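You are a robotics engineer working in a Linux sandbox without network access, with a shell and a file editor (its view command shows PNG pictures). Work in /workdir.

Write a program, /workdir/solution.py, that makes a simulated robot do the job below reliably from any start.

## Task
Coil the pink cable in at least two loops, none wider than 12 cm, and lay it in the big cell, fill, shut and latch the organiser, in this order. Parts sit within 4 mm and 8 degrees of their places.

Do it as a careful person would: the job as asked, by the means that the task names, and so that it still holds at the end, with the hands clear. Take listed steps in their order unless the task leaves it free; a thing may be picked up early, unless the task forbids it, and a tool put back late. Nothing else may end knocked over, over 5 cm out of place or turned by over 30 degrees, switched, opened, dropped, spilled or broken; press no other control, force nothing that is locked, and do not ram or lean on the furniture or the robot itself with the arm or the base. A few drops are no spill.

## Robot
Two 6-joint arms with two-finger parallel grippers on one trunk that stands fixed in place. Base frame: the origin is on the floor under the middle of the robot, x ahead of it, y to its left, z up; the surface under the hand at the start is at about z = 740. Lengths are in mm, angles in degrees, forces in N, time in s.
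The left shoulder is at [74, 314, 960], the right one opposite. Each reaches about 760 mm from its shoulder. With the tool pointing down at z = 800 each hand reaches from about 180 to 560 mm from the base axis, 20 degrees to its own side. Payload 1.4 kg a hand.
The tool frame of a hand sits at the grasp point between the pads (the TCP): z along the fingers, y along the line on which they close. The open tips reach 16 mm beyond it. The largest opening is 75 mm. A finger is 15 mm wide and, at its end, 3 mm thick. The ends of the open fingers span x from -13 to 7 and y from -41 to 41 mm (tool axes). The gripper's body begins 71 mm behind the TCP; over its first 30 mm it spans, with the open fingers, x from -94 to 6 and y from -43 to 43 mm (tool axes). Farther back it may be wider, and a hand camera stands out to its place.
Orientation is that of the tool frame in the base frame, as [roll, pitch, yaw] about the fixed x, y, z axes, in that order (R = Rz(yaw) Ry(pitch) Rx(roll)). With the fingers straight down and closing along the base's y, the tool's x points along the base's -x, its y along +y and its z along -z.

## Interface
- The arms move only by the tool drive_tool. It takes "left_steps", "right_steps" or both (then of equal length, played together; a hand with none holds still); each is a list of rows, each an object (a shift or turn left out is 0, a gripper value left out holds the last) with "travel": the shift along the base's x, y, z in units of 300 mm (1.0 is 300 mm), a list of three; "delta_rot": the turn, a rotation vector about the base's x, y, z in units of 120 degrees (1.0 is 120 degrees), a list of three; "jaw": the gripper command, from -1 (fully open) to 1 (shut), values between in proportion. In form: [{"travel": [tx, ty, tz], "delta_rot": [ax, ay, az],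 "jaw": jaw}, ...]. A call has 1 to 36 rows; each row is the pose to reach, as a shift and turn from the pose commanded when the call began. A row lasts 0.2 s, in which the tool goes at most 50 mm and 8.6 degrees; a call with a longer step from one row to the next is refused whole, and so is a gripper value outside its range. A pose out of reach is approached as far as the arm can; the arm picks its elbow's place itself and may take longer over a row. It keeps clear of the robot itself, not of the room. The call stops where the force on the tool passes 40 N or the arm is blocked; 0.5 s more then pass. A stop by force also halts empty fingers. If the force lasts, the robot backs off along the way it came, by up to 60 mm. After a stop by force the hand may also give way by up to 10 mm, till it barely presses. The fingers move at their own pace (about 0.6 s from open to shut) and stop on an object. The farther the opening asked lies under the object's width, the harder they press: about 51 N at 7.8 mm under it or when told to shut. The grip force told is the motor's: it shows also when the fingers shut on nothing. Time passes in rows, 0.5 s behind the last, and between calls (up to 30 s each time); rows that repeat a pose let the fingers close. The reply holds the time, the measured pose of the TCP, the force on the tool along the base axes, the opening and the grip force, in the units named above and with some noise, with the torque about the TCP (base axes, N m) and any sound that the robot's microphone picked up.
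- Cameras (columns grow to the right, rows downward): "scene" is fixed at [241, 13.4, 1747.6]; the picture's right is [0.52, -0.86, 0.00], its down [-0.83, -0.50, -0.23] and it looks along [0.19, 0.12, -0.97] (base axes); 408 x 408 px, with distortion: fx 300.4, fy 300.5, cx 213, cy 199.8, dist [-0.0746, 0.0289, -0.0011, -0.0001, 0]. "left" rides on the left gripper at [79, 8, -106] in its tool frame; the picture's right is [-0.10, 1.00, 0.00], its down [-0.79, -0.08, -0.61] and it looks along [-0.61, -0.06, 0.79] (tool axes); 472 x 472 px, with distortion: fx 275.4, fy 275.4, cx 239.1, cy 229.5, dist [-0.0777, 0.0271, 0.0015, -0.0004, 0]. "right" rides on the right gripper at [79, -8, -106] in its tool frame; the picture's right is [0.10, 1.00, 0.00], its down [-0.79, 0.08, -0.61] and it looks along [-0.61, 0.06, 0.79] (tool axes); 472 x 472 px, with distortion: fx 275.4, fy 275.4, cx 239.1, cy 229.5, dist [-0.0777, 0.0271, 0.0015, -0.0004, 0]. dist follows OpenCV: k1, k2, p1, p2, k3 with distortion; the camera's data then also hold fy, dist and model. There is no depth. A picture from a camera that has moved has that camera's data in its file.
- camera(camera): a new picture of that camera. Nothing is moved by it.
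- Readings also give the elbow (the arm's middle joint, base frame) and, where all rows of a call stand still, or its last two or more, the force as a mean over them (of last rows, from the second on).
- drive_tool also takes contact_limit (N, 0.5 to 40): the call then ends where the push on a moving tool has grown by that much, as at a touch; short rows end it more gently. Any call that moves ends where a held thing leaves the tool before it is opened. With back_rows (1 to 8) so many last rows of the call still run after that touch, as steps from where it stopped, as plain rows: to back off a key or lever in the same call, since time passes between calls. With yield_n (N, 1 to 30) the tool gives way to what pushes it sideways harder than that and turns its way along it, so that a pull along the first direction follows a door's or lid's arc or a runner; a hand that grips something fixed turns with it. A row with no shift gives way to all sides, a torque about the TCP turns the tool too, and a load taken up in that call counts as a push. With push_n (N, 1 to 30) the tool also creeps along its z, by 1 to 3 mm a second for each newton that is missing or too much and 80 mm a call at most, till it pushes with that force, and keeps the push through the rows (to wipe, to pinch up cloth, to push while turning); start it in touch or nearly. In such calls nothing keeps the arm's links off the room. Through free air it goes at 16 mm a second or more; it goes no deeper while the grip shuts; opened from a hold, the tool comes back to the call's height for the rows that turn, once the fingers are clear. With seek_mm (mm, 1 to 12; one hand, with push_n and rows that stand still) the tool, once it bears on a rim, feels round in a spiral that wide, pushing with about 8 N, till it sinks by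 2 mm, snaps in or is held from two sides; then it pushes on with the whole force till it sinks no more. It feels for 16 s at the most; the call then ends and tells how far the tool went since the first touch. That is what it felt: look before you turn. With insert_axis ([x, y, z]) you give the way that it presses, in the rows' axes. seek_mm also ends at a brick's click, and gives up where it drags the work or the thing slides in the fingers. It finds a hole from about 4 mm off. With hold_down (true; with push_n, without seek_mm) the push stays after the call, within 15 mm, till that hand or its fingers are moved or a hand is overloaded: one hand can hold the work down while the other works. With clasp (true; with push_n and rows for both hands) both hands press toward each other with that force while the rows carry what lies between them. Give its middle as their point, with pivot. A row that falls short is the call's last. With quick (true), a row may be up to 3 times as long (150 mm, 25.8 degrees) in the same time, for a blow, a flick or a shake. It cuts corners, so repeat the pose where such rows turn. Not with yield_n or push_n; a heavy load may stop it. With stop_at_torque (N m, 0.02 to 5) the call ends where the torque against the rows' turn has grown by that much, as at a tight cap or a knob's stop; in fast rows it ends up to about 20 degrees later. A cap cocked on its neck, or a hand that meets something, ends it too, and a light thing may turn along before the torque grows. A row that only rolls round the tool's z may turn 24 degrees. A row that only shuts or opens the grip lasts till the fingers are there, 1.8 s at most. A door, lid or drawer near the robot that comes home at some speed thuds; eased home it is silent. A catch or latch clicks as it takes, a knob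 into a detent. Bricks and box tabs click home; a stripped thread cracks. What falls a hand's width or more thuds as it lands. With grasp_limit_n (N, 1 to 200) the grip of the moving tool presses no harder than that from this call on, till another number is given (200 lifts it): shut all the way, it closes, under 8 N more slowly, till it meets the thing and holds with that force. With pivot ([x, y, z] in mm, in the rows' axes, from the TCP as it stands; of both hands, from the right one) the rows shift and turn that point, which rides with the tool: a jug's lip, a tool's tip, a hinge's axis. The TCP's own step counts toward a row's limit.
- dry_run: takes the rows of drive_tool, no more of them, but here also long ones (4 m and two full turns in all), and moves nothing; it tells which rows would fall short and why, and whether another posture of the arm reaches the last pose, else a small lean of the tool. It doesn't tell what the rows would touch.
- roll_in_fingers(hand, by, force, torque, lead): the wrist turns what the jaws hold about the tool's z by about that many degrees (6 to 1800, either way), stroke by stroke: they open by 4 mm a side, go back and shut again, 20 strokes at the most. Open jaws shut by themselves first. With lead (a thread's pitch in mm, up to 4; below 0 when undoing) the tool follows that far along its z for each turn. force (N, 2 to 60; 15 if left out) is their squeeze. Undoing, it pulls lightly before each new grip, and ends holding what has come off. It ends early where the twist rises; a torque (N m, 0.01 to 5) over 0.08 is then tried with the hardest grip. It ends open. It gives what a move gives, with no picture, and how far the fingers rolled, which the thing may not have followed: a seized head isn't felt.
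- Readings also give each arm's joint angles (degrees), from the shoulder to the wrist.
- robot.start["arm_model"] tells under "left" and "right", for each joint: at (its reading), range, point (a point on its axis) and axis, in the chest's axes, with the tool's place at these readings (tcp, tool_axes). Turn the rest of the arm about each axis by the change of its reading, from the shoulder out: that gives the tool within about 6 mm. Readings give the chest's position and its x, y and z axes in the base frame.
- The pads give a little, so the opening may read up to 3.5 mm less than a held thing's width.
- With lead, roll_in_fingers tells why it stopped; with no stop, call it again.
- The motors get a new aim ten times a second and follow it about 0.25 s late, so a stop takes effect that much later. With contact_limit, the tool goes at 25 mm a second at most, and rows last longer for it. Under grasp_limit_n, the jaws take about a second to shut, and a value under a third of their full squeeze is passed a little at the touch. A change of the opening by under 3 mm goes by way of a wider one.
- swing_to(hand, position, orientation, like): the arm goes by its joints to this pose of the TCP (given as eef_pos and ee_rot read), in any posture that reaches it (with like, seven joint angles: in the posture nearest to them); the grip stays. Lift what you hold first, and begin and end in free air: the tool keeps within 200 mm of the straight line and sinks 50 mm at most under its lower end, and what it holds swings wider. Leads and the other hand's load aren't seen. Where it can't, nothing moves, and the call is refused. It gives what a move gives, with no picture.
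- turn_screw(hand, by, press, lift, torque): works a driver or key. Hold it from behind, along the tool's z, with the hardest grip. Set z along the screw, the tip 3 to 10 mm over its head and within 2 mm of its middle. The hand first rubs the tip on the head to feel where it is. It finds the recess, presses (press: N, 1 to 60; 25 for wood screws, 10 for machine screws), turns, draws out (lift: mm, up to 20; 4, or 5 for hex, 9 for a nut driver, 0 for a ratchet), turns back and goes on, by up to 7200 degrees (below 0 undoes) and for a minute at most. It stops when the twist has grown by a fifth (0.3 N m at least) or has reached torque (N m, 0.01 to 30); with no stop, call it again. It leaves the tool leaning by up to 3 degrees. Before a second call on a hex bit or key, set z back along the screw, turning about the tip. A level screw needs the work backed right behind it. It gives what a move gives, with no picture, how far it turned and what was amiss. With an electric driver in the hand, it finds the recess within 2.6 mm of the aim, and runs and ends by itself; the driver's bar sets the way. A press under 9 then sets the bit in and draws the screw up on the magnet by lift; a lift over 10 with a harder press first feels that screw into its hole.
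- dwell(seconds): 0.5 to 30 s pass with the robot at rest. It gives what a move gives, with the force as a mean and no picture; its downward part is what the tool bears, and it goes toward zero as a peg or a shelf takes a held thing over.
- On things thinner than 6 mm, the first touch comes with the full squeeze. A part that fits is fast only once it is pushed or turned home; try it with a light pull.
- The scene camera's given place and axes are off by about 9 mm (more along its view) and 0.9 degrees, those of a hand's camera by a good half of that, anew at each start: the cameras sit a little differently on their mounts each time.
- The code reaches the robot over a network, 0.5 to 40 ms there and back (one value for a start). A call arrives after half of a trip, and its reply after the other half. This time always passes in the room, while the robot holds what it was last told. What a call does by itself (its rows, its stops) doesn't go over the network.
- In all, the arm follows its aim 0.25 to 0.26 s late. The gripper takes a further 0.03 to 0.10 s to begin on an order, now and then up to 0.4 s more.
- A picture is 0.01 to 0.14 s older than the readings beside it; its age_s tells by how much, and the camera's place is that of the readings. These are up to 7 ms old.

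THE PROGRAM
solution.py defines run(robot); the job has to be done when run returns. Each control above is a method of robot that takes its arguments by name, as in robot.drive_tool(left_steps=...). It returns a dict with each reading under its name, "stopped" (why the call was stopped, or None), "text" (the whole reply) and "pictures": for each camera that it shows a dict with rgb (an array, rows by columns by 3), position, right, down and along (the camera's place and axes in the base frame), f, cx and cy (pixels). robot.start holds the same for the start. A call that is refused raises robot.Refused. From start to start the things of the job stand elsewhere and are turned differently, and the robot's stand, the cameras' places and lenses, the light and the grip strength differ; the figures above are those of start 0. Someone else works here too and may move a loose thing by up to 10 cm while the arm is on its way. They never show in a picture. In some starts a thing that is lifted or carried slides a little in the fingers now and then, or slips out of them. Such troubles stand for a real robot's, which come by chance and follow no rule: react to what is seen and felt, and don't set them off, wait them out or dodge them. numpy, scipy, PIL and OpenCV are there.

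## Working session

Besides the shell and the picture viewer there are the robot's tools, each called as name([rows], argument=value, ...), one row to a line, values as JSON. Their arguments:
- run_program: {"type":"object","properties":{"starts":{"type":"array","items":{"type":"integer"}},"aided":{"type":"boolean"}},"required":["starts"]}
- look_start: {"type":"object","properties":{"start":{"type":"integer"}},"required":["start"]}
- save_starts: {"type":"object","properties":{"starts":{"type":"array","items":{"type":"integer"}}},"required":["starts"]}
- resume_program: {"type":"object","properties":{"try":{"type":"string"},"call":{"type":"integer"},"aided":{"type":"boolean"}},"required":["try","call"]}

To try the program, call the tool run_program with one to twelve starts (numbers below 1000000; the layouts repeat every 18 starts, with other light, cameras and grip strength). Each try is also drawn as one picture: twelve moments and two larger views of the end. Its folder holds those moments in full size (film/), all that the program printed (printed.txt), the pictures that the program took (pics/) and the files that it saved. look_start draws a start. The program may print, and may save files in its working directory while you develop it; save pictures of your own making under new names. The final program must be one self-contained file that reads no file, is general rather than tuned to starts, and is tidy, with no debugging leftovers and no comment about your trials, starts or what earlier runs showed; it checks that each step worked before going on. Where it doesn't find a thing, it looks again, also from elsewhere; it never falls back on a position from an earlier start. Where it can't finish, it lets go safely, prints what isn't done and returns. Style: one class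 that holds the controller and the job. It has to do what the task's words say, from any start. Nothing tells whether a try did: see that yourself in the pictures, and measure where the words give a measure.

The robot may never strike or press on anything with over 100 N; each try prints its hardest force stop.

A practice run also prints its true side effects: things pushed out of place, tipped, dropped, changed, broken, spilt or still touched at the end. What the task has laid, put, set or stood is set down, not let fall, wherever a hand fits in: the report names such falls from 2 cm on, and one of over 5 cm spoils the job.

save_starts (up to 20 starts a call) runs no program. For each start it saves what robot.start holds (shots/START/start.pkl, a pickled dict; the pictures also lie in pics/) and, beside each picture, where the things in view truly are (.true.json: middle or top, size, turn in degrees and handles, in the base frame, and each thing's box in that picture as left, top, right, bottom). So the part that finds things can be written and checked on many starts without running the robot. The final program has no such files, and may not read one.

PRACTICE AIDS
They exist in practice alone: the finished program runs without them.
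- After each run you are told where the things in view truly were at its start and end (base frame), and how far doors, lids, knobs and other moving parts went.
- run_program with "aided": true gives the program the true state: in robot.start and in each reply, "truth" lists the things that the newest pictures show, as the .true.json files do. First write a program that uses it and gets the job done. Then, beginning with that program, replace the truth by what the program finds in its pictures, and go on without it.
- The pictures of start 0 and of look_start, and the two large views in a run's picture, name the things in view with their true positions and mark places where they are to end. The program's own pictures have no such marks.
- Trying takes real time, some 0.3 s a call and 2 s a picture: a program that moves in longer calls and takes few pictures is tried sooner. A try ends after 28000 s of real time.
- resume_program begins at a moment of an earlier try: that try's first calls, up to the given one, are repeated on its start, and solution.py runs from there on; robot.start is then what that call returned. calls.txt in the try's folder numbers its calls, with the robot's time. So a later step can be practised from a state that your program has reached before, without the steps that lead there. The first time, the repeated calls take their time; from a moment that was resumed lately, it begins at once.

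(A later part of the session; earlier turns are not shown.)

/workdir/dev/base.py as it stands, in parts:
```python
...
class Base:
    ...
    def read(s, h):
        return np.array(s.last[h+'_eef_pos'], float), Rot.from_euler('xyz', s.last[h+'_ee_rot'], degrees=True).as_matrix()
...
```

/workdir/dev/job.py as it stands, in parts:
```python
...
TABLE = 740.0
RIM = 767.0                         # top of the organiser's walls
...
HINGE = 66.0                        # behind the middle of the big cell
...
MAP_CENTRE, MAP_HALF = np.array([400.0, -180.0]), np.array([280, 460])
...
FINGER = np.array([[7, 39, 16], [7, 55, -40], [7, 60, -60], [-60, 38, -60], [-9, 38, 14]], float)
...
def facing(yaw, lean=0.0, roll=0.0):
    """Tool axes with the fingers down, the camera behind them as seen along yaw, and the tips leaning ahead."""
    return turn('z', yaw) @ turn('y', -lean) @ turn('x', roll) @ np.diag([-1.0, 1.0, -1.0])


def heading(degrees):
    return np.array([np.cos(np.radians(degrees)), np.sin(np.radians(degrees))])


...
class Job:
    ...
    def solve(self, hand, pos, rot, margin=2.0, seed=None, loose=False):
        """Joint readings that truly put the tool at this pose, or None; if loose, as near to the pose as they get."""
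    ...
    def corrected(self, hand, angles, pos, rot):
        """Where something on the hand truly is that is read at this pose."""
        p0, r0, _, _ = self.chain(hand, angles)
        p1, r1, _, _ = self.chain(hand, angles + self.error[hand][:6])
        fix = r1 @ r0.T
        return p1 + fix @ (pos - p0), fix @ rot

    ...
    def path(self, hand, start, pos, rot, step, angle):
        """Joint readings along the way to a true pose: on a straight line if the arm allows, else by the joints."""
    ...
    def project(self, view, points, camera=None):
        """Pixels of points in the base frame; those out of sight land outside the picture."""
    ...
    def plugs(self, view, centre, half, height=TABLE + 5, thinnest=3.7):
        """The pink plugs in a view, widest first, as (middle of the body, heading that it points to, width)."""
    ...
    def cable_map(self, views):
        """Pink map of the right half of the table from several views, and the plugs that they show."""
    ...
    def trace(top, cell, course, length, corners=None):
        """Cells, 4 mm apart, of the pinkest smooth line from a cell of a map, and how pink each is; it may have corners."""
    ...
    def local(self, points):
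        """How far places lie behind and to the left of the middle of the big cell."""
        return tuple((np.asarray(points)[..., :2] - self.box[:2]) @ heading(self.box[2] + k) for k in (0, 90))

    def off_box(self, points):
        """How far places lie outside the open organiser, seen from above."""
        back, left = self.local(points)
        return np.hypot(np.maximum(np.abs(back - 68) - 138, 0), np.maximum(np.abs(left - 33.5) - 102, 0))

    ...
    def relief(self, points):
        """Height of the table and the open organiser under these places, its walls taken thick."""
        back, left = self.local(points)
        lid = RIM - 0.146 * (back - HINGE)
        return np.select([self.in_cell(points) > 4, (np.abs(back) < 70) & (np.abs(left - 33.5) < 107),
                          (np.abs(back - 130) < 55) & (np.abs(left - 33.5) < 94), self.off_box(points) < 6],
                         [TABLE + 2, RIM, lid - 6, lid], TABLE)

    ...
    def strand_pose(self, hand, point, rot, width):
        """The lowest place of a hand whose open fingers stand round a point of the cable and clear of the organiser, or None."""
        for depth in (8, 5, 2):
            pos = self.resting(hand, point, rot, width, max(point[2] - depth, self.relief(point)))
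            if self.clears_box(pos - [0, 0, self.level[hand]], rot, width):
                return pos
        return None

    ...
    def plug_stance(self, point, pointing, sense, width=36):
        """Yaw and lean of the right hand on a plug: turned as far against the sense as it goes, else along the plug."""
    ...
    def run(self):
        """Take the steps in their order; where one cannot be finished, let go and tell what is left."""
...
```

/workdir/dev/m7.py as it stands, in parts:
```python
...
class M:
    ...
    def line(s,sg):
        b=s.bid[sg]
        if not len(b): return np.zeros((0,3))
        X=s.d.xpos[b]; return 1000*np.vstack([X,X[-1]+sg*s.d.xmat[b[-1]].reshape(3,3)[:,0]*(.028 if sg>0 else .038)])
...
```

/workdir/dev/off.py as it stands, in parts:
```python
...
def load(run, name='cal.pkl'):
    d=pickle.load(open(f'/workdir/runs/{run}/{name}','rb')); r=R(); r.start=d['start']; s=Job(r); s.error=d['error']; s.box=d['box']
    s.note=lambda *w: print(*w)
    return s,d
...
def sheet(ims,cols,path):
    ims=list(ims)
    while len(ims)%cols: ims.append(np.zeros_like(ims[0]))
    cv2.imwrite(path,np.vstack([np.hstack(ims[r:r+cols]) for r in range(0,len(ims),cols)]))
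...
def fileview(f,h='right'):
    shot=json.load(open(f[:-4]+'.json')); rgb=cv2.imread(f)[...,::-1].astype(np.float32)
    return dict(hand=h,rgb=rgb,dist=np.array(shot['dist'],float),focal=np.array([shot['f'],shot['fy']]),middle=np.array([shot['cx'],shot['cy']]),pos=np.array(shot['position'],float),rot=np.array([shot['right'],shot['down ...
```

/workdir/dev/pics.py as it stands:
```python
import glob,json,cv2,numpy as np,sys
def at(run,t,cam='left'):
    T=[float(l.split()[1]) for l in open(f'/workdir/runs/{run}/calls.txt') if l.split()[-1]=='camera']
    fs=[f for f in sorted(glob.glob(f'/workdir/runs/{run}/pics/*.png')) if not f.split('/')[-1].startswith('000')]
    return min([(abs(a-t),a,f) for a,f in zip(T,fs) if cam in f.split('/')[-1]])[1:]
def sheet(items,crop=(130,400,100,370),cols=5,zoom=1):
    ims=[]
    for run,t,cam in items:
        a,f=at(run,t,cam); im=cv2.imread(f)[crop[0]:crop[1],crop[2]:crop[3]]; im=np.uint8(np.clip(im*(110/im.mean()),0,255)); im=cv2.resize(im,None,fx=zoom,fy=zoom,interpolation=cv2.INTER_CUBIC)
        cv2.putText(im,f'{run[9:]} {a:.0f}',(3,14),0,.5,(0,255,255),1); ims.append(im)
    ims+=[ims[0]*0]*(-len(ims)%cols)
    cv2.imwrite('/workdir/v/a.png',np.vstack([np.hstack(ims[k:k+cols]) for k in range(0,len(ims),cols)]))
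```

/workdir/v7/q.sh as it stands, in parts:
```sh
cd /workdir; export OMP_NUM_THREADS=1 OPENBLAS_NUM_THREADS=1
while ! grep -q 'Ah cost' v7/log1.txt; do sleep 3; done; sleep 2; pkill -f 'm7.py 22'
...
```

View /workdir/v/a.png

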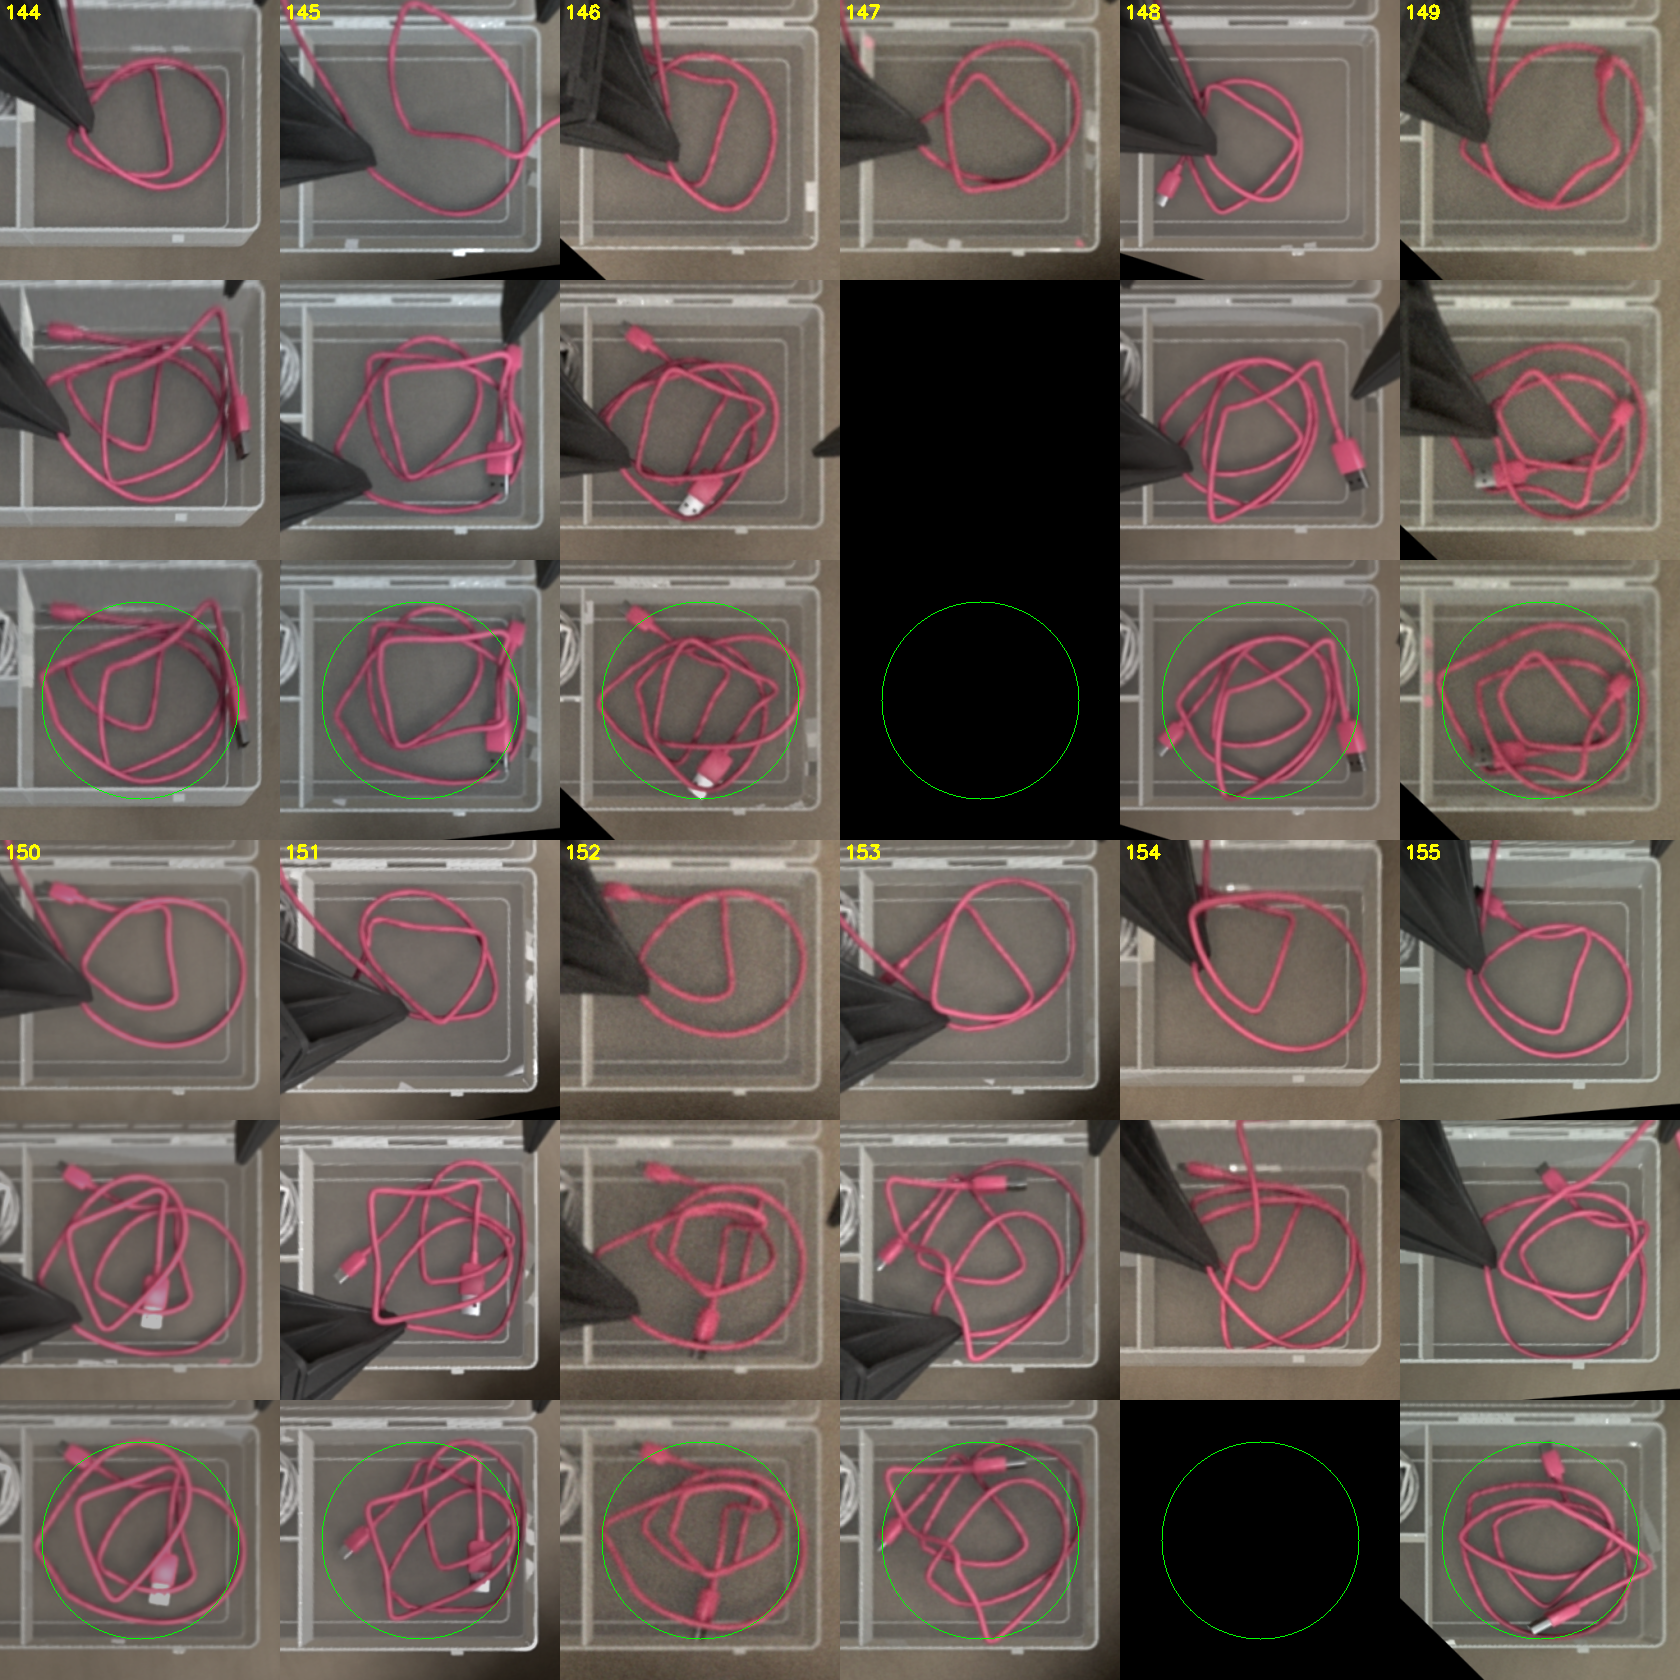

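```bash
cd /workdir; grep -e taut -e STATE -e "left grip" -e cable -e room runs/077_start147/log.txt | cut -c1-120; grep -h -e taut -e STATE runs/076_start129/log.txt | cut -c1-60 | tr '\n' ' '; cat > v/q78.py <<'Q'
import sys; sys.path.insert(0,'/workdir/dev')
from off import *
import pics
s,d=load('077_start154','state.pkl'); s.box=np.array([332.,148,13.5]); 
s.box=d['box']+[-16,-5,-4.5]; print(s.box,s.level)
s.level=d['level']
for p,h in (((424.4,125.8,765.5),-53),((429.2,118,763),-58),((429.9,113.7,770.5),-57)):
    p=np.array(p); print(s.local(p),s.relief(p))
    for w in (38,30,26):
        print(w,[s.strand_pose('right',p,facing(h+f+a,l),w) is not None for f in (0,180) for a in (0,) for l in (0,12,-12)], s.plug_stance(p,h,-1,w), s.plug_stance(p,h,0,w))
pics.sheet([('077_start147',t,'right') for t in (342,366,390,414.5,419.2,431.5)]+[('077_start154',t,'right') for t in (461.1,466,479.6,488.8,501.7,513.7)],(0,472,0,472),4,0.9)
Q
timeout 60 python v/q78.py
```

```text
70.2 room 40 5
89.0 room 8 0
106.9 room 0 0
115.1 cable [ 455. -138.] 27 16 0 1
164.7 cable [ 481. -198.] -53 19 0 1
167.1 left grip (-4, array([  -8.1, -133. ]), array([ 74.,  59., -12.]))
207.0 STATE {'lengths': {-1: 404.0, 1: 451.0}}
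227.7 taut 492 451
251.4 taut 489 487
273.7 taut 482 484
354.6 taut 341 404
379.0 taut 327 336
402.3 taut 325 322
463.4 FAILED the pink cable could not be laid in a loop
233.9 STATE {'lengths': {-1: 424.0, 1: 431.0}} 254.0 taut 450 431 277.4 taut 447 445 300.7 taut 447 442 372.2 taut 376 424 395.9 taut 366 371 419.8 taut 363 361 [327.5 153.5  16.3] {'left': 0.0, 'right': 0.0}
(85.23466946655282, -53.76112295792555) 758.1917382578833
38 [False, False, False, False, False, False] None None
30 [False, False, False, False, False, False] None (-11.0, 36, -53)
26 [False, False, False, False, True, False] None (-11.0, 36, -53)
(87.6569367702635, -62.59359832496589) 763.8380872315415
38 [False, False, True, False, True, False] None None
30 [False, False, True, False, True, False] None (-16.0, 36, -58)
26 [True, True, True, False, True, False] (115.00000000000003, 36, 122.00000000000003) (-16.0, 36, -58)
(87.12408850411244, -66.91749387472883) 763.9158830783996
38 [True, True, True, True, True, True] (116.0, 36, 123.0) None
30 [True, True, True, True, True, True] (116.00000000000003, 36, 123.00000000000003) (-22.0, 46, -57)
26 [True, True, True, True, True, True] (116.00000000000003, 36, 123.00000000000003) (-22.0, 46, -57)
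```

View /workdir/v/a.png

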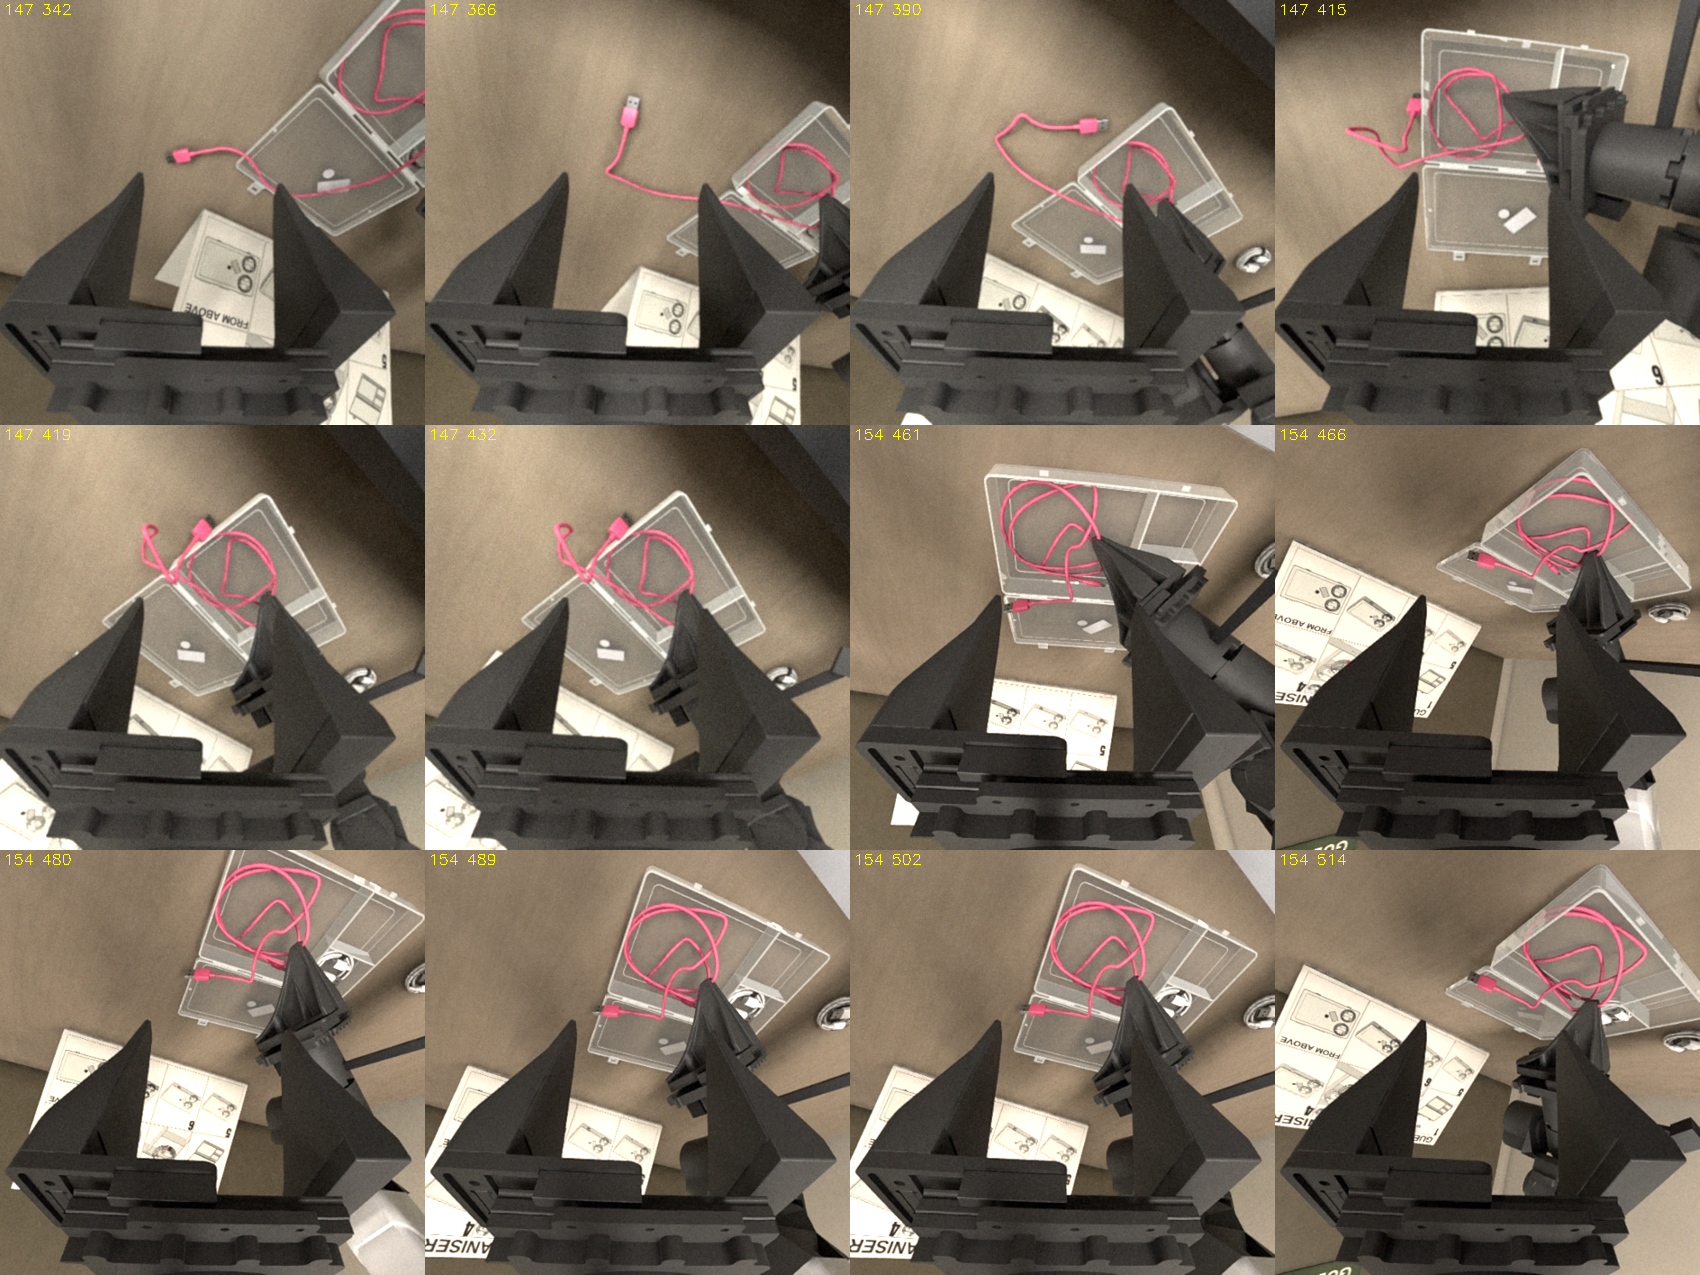

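```bash
cd /workdir; for d in runs/07[4567]_*; do echo "${d##*start} L$(( ${d##*start} % 18 )) $(grep -o "{-1.*" $d/log.txt | tr -dc '0-9. ' | awk '{print $2,$4}') B $(grep ' taut [0-9]' $d/log.txt | head -1 | cut -d' ' -f3) A $(grep ' taut [0-9]' $d/log.txt | sed -n 4p | cut -d' ' -f3) $(grep 'left grip' $d/log.txt | tail -1 | sed 's/array//g' | cut -d' ' -f4- | tr -s ' ') $(grep -A1 'left grip' $d/log.txt | grep strand | tail -1 | sed 's/.*\[//')"; done | sort -k2,2V; python - <<'Q'
import sys; sys.path.insert(0,'/workdir/dev')
import pics,cv2,numpy as np,glob
pics.sheet([('077_start147',t,'right') for t in (158,160,162,164.7)]+[('077_start147',t,'left') for t in (177,185)],(0,472,0,472),4,0.9)
a=cv2.imread('v/a.png'); t=cv2.imread('runs/077_start147/tiles.png')[:160,160:320]; a[-424:,-424:]=cv2.resize(t,(424,424)); cv2.imwrite('v/a.png',a)
Q
grep -v sweep runs/077_start147/log.txt | awk '$1>164 && $1<230' | cut -c1-120
```

```text
108 L0 408.0 447.0 B 449 A 417 (0, ([-4.6, 2.4]), ([ 38., 38., -12.])) 383.2 105.5 770.5]
126 L0 408.0 447.0 B 447 A 417 (0, ([-0.5, 2.5]), ([ 38., 38., -12.])) 387.7 105.5 773. ]
144 L0 408.0 447.0 B 454 A 418 (0, ([-2. , -0.2]), ([ 38., 38., -12.])) 387.1 102.9 770.5]
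90 L0 408.0 447.0 B 458 A 411 (0, ([-2., -2.]), ([ 40., 40., -12.])) 387.8 106.3 770.5]
127 L1 408.0 447.0 B 452 A 408 (0, ([-1.5, 9.3]), ([ 41., 41., -12.])) 290.   22.4 773. ]
145 L1 408.0 447.0 B 453 A 407 (0, ([-4.2, 9.8]), ([ 43., 43., -12.])) 287.3  26.5 773. ]
91 L1 408.0 447.0 B 446 A 416 (0, ([1.5, 2.6]), ([ 50., 50., -12.])) 294.1  15.2 773. ]
128 L2 408.0 447.0 B 446 A 417 (0, ([-5.9, -5.2]), ([ 45., 45., -12.])) 369.4   2.3 773. ]
146 L2 408.0 447.0 B 449 A 413 (0, ([-6.4, 1.2]), ([ 42., 42., -12.])) 366.9  12.4 773. ]
92 L2 408.0 447.0 B 448 A 423 (0, ([ 0.2, -4.5]), ([ 53., 53., -12.])) 375.9   4.  773. ]
129 L3 424.0 431.0 B 450 A 376 (16, ([ -21.7, -127.7]), ([ 66., 51., -12.]))  274.1 -110.1  753. ]
147 L3 404.0 451.0 B 492 A 341 (-4, ([ -8.1, -133. ]), ([ 74., 59., -12.]))  281.8 -105.   755.5]
93 L3 408.0 447.0 B 476 A 382 (0, ([7.4, 9.2]), ([ 41., 41., -12.])) 292.4  36.3 773. ]
112 L4 408.0 447.0 B 441 A  (0, ([ 1.6, -7.2]), ([ 41., 41., -12.])) 336.9 -37.8 770.5]
130 L4 408.0 447.0 B 451 A 407 (0, ([11.1, -4.9]), ([ 43., 43., -12.])) 345.8 -33.  773. ]
148 L4 408.0 447.0 B 441 A 411 (0, ([-2. , -4.8]), ([ 43., 43., -12.])) 334.6 -38.  773. ]
113 L5 408.0 447.0 B 481 A 376 (0, ([ 4.3, 18.9]), ([ 41., 41., -12.])) 320.7   8.7 773. ]
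149 L5 408.0 447.0 B 499 A 372 (0, ([16.5, 29.6]), ([ 44., 44., -12.])) 333.9  14.8 773. ]
114 L6 408.0 447.0 B 456 A 400 (0, ([13.1, -3.9]), ([ 55., 55., -12.])) 322.7 -97.2 773. ]
150 L6 408.0 447.0 B 452 A 396 (0, ([16.8, -8.1]), ([ 50., 50., -12.])) 322.4 -99.  773. ]
96 L6 408.0 447.0 B 459 A 397 (0, ([8.6, 1.4]), ([ 52., 52., -12.])) 318.  -92.1 773. ]
133 L7 408.0 447.0 B 451 A 409 (0, ([4.5, 5.5]), ([ 36., 36., -12.])) 312.6   1.6 773. ]
151 L7 408.0 447.0 B 455 A 411 (0, ([1.1, 5.1]), ([ 29., 29., -12.])) 308.7  -0.3 775.5]
97 L7 408.0 447.0 B 454 A 407 (0, ([3.1, 8.7]), ([ 35., 35., -12.])) 307.    6.4 770.5]
116 L8 396.0 459.0 B 459 A 378 (-12, ([ -1.8, -127.3]), ([ 67., 52., -12.]))  296.1 -136.7  758. ]
134 L8 396.0 459.0 B 460 A 381 (-12, ([ 0.4, -125. ]), ([ 67., 52., -12.]))  305.8 -136.6  758. ]
152 L8 396.0 459.0 B 454 A 380 (-12, ([ -3.8, -127.5]), ([ 67., 52., -12.]))  299.  -139.2  755.5]
117 L9 408.0 447.0 B 456 A 402 (0, ([8.8, 6.3]), ([ 35., 35., -12.])) 292.4 116.2 773. ]
135 L9 408.0 447.0 B 460 A 399 (0, ([4.5, 8.5]), ([ 35., 35., -12.])) 290.2 116.  773. ]
153 L9 408.0 447.0 B 464 A 402 (0, ([ 9.6, 10.5]), ([ 33., 33., -12.])) 294.9 119.  773. ]
99 L9 408.0 447.0 B 462 A 400 (0, ([8.8, 8.7]), ([ 36., 36., -12.])) 294.2 116.9 773. ]
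100 L10 408.0 447.0 B 454 A 403 (0, ([ 0.6, -2.7]), ([ 39., 39., -12.])) 340.4 154.4 773. ]
118 L10 408.0 447.0 B 451 A 401 (0, ([ 4.5, -2.8]), ([ 41., 41., -12.])) 345.1 151.4 773. ]
154 L10 408.0 447.0 B 458 A 399 (0, ([-2. , -6.1]), ([ 45., 45., -12.])) 338. 156. 773.]
101 L11 412.0 443.0 B 460 A 411 (4, ([ -56.9, -140.1]), ([ 53., 53., -12.]))  358.7 -163.8  745.5]
119 L11 404.0 451.0 B 456 A 416 (-4, ([ -57.7, -139.7]), ([ 52., 52., -12.]))  357.8 -163.3  743. ]
137 L11 408.0 447.0 B 461 A 402 (0, ([19.4, 4.2]), ([ 19., 34., -12.])) 429.5  -4.1 773. ]
155 L11 408.0 447.0 B 456 A 402 (0, ([5.7, 7.6]), ([ 19., 34., -12.])) 415.7  -4.4 773. ]
102 L12 400.0 455.0 B 475 A 395 (-8, ([ -56.3, -130.5]), ([ 58., 58., -12.])) 262.8  -2.8 763. ]
120 L12 408.0 447.0 B 463 A 400 (0, ([-5.6, -6.4]), ([ 37., 37., -12.])) 310.4 125.4 773. ]
138 L12 408.0 447.0 B 457 A 399 (0, ([-7.8, -7. ]), ([ 35., 35., -12.])) 310.4 127.2 773. ]
121 L13 408.0 447.0 B 446 A 418 (0, ([-9.8, -2.3]), ([ 14., 14., -12.])) 342.5  88.  773. ]
122 L14 408.0 447.0 B 451 A 406 (0, ([11.3, 2.2]), ([ 44., 44., -12.])) 275.1 -92.7 770.5]
105 L15 408.0 447.0 B 447 A 411 (0, ([4.9, 4.4]), ([ 24., 24., -12.])) 298.5  40.1 770.5]
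141 L15 408.0 447.0 B 442 A 408 (0, ([-0.3, 4.2]), ([ 21., 21., -12.])) 296.5  36.1 768. ]
124 L16 408.0 447.0 B 448 A 403 (0, ([ 0.9, -15.6]), ([ 57., 57., -12.])) 305.3 -87.7 770.5]
107 L17 396.0 459.0 B 455 A 384 (-12, ([ -32.7, -130.1]), ([ 67., 52., -12.])) 285.8 -98.3 755.5]
143 L17 408.0 447.0 B 440 A 392 (0, ([ -33.3, -127.6]), ([ 66., 51., -12.])) 287.9 -98.  753. ]
164.7 relocate 30 262 [-0.2  0.1  0.1] 1.3
164.7 cable [ 481. -198.] -53 19 0 1
167.1 left grip (-4, array([  -8.1, -133. ]), array([ 74.,  59., -12.]))
172.5 strand left [ 279. -104.] 74 0.6 [ 281.8 -105.   755.5]
177.7 line up 0 0.68
182.6 holds left 11.7 83 1.5 58.3
187.5 own -1 [ 168. -158.] 18.7 1.9 9.5
192.6 strand right [ 454.  -127.8] -49 0.31 [ 454.  -127.8  743. ]
192.6 grip [ 454.  -127.8  743. ] -49 (-49.245656520977164, 0, -49.245656520977164)
207.0 STATE {'lengths': {-1: 404.0, 1: 451.0}}
211.5 own 1 [ 165. -351.] 11.6 0.5 3.6
212.7 own 1 [ 163. -349.] 11.6 0.3 3.6
220.1 tail 40 [ 136. -305.] -39 yaw -39 0 30 1.1 bend -70
227.7 taut 492 451
```

View /workdir/v/a.png

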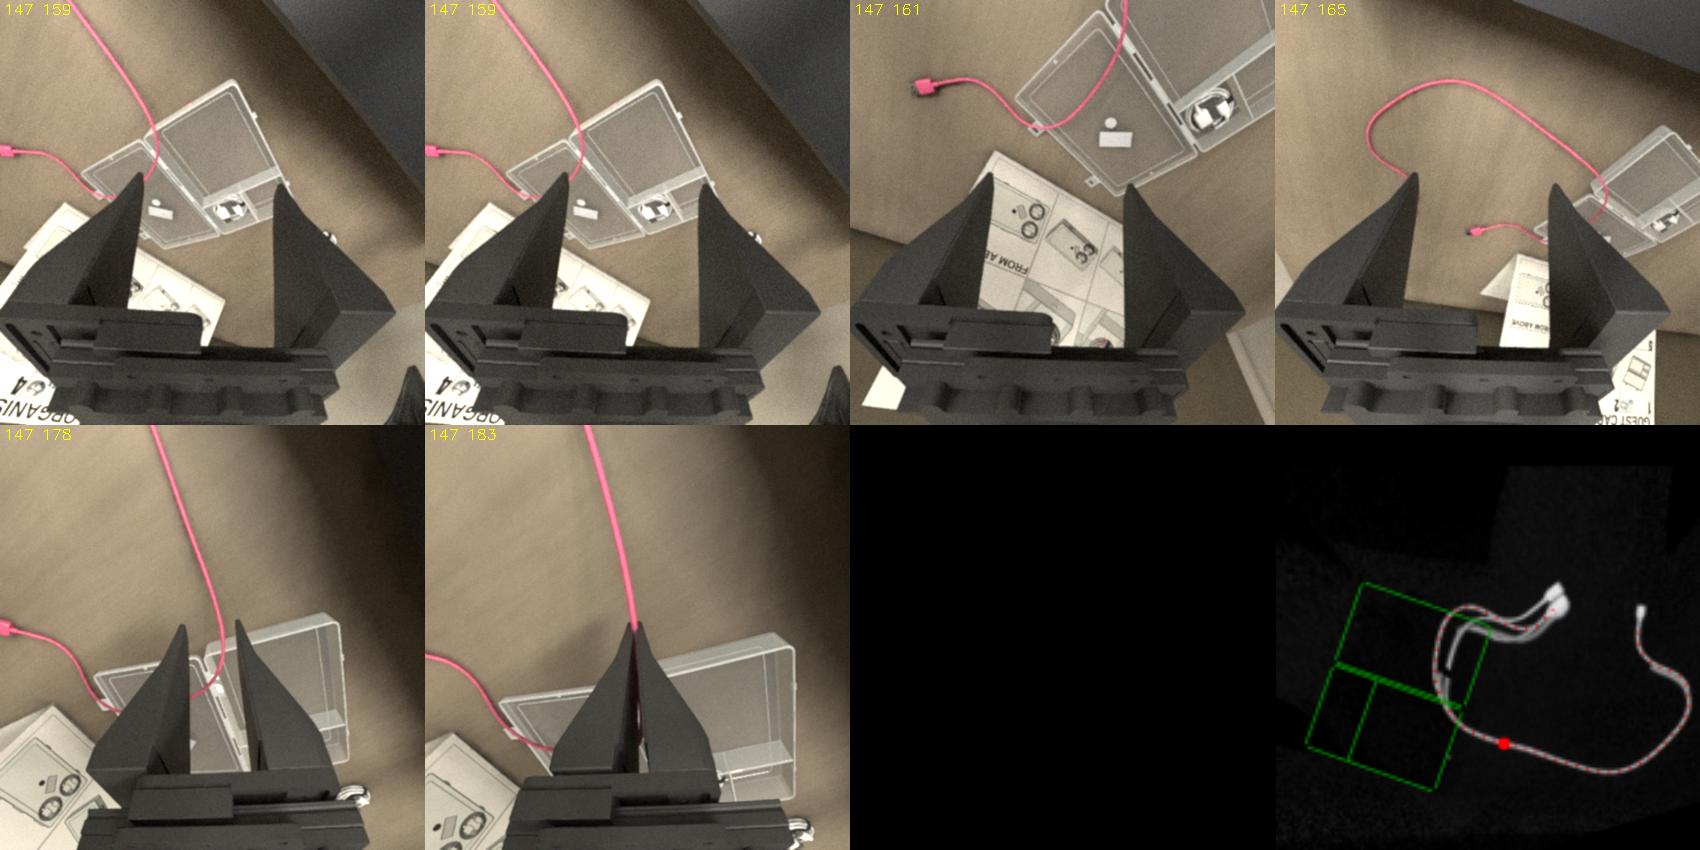

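```bash
cd /workdir; cat dev/pics.py | head -20; cat > v/q79.py <<'Q'
import sys,re,os; os.environ['OMP_NUM_THREADS']='1'; os.environ['OPENBLAS_NUM_THREADS']='1'; sys.path.insert(0,'/workdir/dev')
from off import *
from multiprocessing import Pool
cv2.setNumThreads(1)
def new(s,p):
    top=np.clip(RIM-0.146*(s.local(p)[0]-HINGE),747,RIM)
    return TABLE+3+(top-TABLE)*np.interp(s.off_box(p),(10,110),(1,0))
def one(run):
  try:
    s,d=load(run,'state.pkl'); s.note=lambda *a:None
    L=open(f'runs/{run}/log.txt').read().split('\n')
    t=[float(l.split()[0]) for l in L if ' cable [' in l][-1]; ta=[int(l.split()[2]) for l in L if re.search(r' taut \d',l)]
    k=d['lengths'][-1]; true=408+((ta[3]-ta[0])-(408-450))/2
    st=d['start']; views=[]
    for f in sorted(glob.glob(f'runs/{run}/pics/*right.json')):
        j=json.load(open(f)); tt=j.get('t',j.get('time'))
        if t-9.5<tt<=t+.05:
            v=fileview(f[:-5]+'.png'); ax=np.array([[0.10,1,0],[-.79,.08,-.61],[-.61,.06,.79]]).T
            j0=json.load(open(sorted(glob.glob(f'runs/{run}/pics/*right.json'))[0]))
            R=Rotation.from_matrix(v['rot']@np.linalg.inv(ax)).as_matrix(); p=v['pos']-R@[79,-8,-106]
            e=s.error['right']; s.error['right']=e*0; v['angles']=s.solve('right',p,R,0,loose=True); s.error['right']=e
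            for side in (-1,1):
                pp,rr=s.corrected('right',v['angles'],p,R); cv2.fillConvexPoly(v['pink'],np.int32(s.project(v,pp+FINGER*[1,side,1]@rr.T)),np.nan)
            views.append(v)
    views=views[-4:]; near,far=255,np.clip(s.box[0]+160,440,510)
    views=[(np.array([x,s.box[1]+y]),v) for (x,y),v in zip([(near,-30),(far,-60),(far,-290),(near,-270)],views)]
    g=[l for l in L if 'left grip' in l][-1]; gp=np.array([float(x) for x in re.search(r'array\(\[(.*?)\]',g).group(1).split(',')])+s.box[:2]
    out=[]
    for f in (s.draped,lambda p:new(s,p)):
        s.draped=f; top,plugs=s.cable_map(views); o=MAP_CENTRE-MAP_HALF
        pt,po,w=plugs[0]; line=s.trace(top,pt-12*heading(po)-o,po+180,960)[0]+o
        sm=min(plugs[1:],key=lambda q:np.linalg.norm(line[190:]-q[0],axis=1).min())[0]; dd=np.linalg.norm(line[190:]-sm,axis=1)
        m=190+np.argmax(dd<max(dd.min()+1,12)); kk=np.linalg.norm(line-gp,axis=1).argmin()
        out+=[4*kk-true,4*(m-kk)-(855-true)]
    return run,int(run.split('start')[1])%18,k,true,np.round(out)
  except Exception as e: return run,99,repr(e)[:60]
runs=[os.path.basename(r) for r in sorted(glob.glob('runs/07[67]_*'))+['runs/075_start113','runs/074_start93','runs/074_start102','runs/075_start122','runs/075_start124']]
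for r in sorted(Pool(os.cpu_count()).map(one,runs),key=lambda r:r[1]): print(*r)
Q
nproc; time timeout 100 python v/q79.py
```

```text
import glob,json,cv2,numpy as np,sys
def at(run,t,cam='left'):
    T=[float(l.split()[1]) for l in open(f'/workdir/runs/{run}/calls.txt') if l.split()[-1]=='camera']
    fs=[f for f in sorted(glob.glob(f'/workdir/runs/{run}/pics/*.png')) if not f.split('/')[-1].startswith('000')]
    return min([(abs(a-t),a,f) for a,f in zip(T,fs) if cam in f.split('/')[-1]])[1:]
def sheet(items,crop=(130,400,100,370),cols=5,zoom=1):
    ims=[]
    for run,t,cam in items:
        a,f=at(run,t,cam); im=cv2.imread(f)[crop[0]:crop[1],crop[2]:crop[3]]; im=np.uint8(np.clip(im*(110/im.mean()),0,255)); im=cv2.resize(im,None,fx=zoom,fy=zoom,interpolation=cv2.INTER_CUBIC)
        cv2.putText(im,f'{run[9:]} {a:.0f}',(3,14),0,.5,(0,255,255),1); ims.append(im)
    ims+=[ims[0]*0]*(-len(ims)%cols)
    cv2.imwrite('/workdir/v/a.png',np.vstack([np.hstack(ims[k:k+cols]) for k in range(0,len(ims),cols)]))
2
076_start126 99 TypeError("'<' not supported between instances of 'float' an
076_start127 99 TypeError("'<' not supported between instances of 'float' an
076_start128 99 TypeError("'<' not supported between instances of 'float' an
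076_start129 99 TypeError("'<' not supported between instances of 'float' an
076_start130 99 TypeError("'<' not supported between instances of 'float' an
076_start133 99 TypeError("'<' not supported between instances of 'float' an
076_start134 99 TypeError("'<' not supported between instances of 'float' an
076_start135 99 TypeError("'<' not supported between instances of 'float' an
076_start137 99 TypeError("'<' not supported between instances of 'float' an
076_start138 99 TypeError("'<' not supported between instances of 'float' an
076_start141 99 TypeError("'<' not supported between instances of 'float' an
076_start143 99 TypeError("'<' not supported between instances of 'float' an
077_start144 99 TypeError("'<' not supported between instances of 'float' an
077_start145 99 TypeError("'<' not supported between instances of 'float' an
077_start146 99 TypeError("'<' not supported between instances of 'float' an
077_start147 99 TypeError("'<' not supported between instances of 'float' an
077_start148 99 TypeError("'<' not supported between instances of 'float' an
077_start149 99 TypeError("'<' not supported between instances of 'float' an
077_start150 99 TypeError("'<' not supported between instances of 'float' an
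077_start151 99 TypeError("'<' not supported between instances of 'float' an
077_start152 99 TypeError("'<' not supported between instances of 'float' an
077_start153 99 TypeError("'<' not supported between instances of 'float' an
077_start154 99 TypeError("'<' not supported between instances of 'float' an
077_start155 99 TypeError("'<' not supported between instances of 'float' an
075_start113 99 TypeError("'<' not supported between instances of 'float' an
074_start93 99 TypeError("'<' not supported between instances of 'float' an
074_start102 99 TypeError("'<' not supported between instances of 'float' an
075_start122 99 TypeError("'<' not supported between instances of 'float' an
075_start124 99 TypeError("'<' not supported between instances of 'float' an
real	0m0.497s
user	0m0.373s
sys	0m0.084s
```

```bash
cd /workdir; python - <<'Q'
t=open('v/q79.py').read()
t=t.replace("""    for f in sorted(glob.glob(f'runs/{run}/pics/*right.json')):
        j=json.load(open(f)); tt=j.get('t',j.get('time'))
        if t-9.5<tt<=t+.05:""","""    T=[float(l.split()[1]) for l in open(f'/workdir/runs/{run}/calls.txt') if l.split()[-1]=='camera']
    fs=[f[:-4]+'.json' for f in sorted(glob.glob(f'/workdir/runs/{run}/pics/*.png')) if not f.split('/')[-1].startswith('000')]
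    for tt,f in zip(T,fs):
        if t-14<tt<=t+.15 and 'right' in f:""").replace("            j0=json.load(open(sorted(glob.glob(f'runs/{run}/pics/*right.json'))[0]))\n","")
open('v/q79.py','w').write(t)
Q
time timeout 100 python v/q79.py
```

```text
076_start126 0 408.0 414.0 [-2. 19. 10. 23.]
077_start144 0 408.0 411.0 [-3. 20. 13. 20.]
076_start127 1 408.0 407.0 [ 5. 16. 21.  8.]
077_start145 1 408.0 406.0 [10.  7. 18. -1.]
076_start128 2 408.0 414.5 [-6. 16. 10. 20.]
077_start146 2 408.0 411.0 [-3. 20. 17. 20.]
076_start129 3 424.0 392.0 [40. -7. 52. -7.]
077_start147 3 404.0 353.5 [62. -6. 74. -6.]
074_start93 3 408.0 382.0 [26. 19. 30. 19.]
076_start130 4 408.0 407.0 [ 1.  8. 21.  4.]
077_start148 4 408.0 414.0 [ 6.  3. 18.  3.]
077_start149 5 408.0 365.5 [42. 26. 54. 14.]
075_start113 5 408.0 376.5 [32. 26. 40. 26.]
077_start150 6 408.0 401.0 [11.  6. 31.  2.]
076_start133 7 408.0 408.0 [ 4. 25.  8. 25.]
077_start151 7 408.0 407.0 [ 1. 24.  5. 28.]
076_start134 8 396.0 389.5 [ 6. 10. 22. 10.]
077_start152 8 396.0 392.0 [16.  1. 24.  5.]
076_start135 9 408.0 398.5 [18.  8. 22.  8.]
077_start153 9 408.0 398.0 [22.  7. 22. 11.]
077_start154 10 408.0 399.5 [ 8. 12. 16. 16.]
076_start137 11 408.0 399.5 [ 8.  8. 16. 12.]
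077_start155 11 408.0 402.0 [14.  7. 22. 15.]
076_start138 12 408.0 400.0 [12.  5. 16.  5.]
074_start102 12 400.0 389.0 [11. 10. 11. 10.]
075_start122 14 408.0 406.5 [ 2. 12. 18. 16.]
076_start141 15 408.0 412.0 [ 0. 13. 12. 17.]
075_start124 16 408.0 406.5 [ 2. 20. 14. 12.]
076_start143 17 408.0 405.0 [ 3.  6. 19.  6.]
real	0m14.438s
user	0m22.487s
sys	0m3.058s
```

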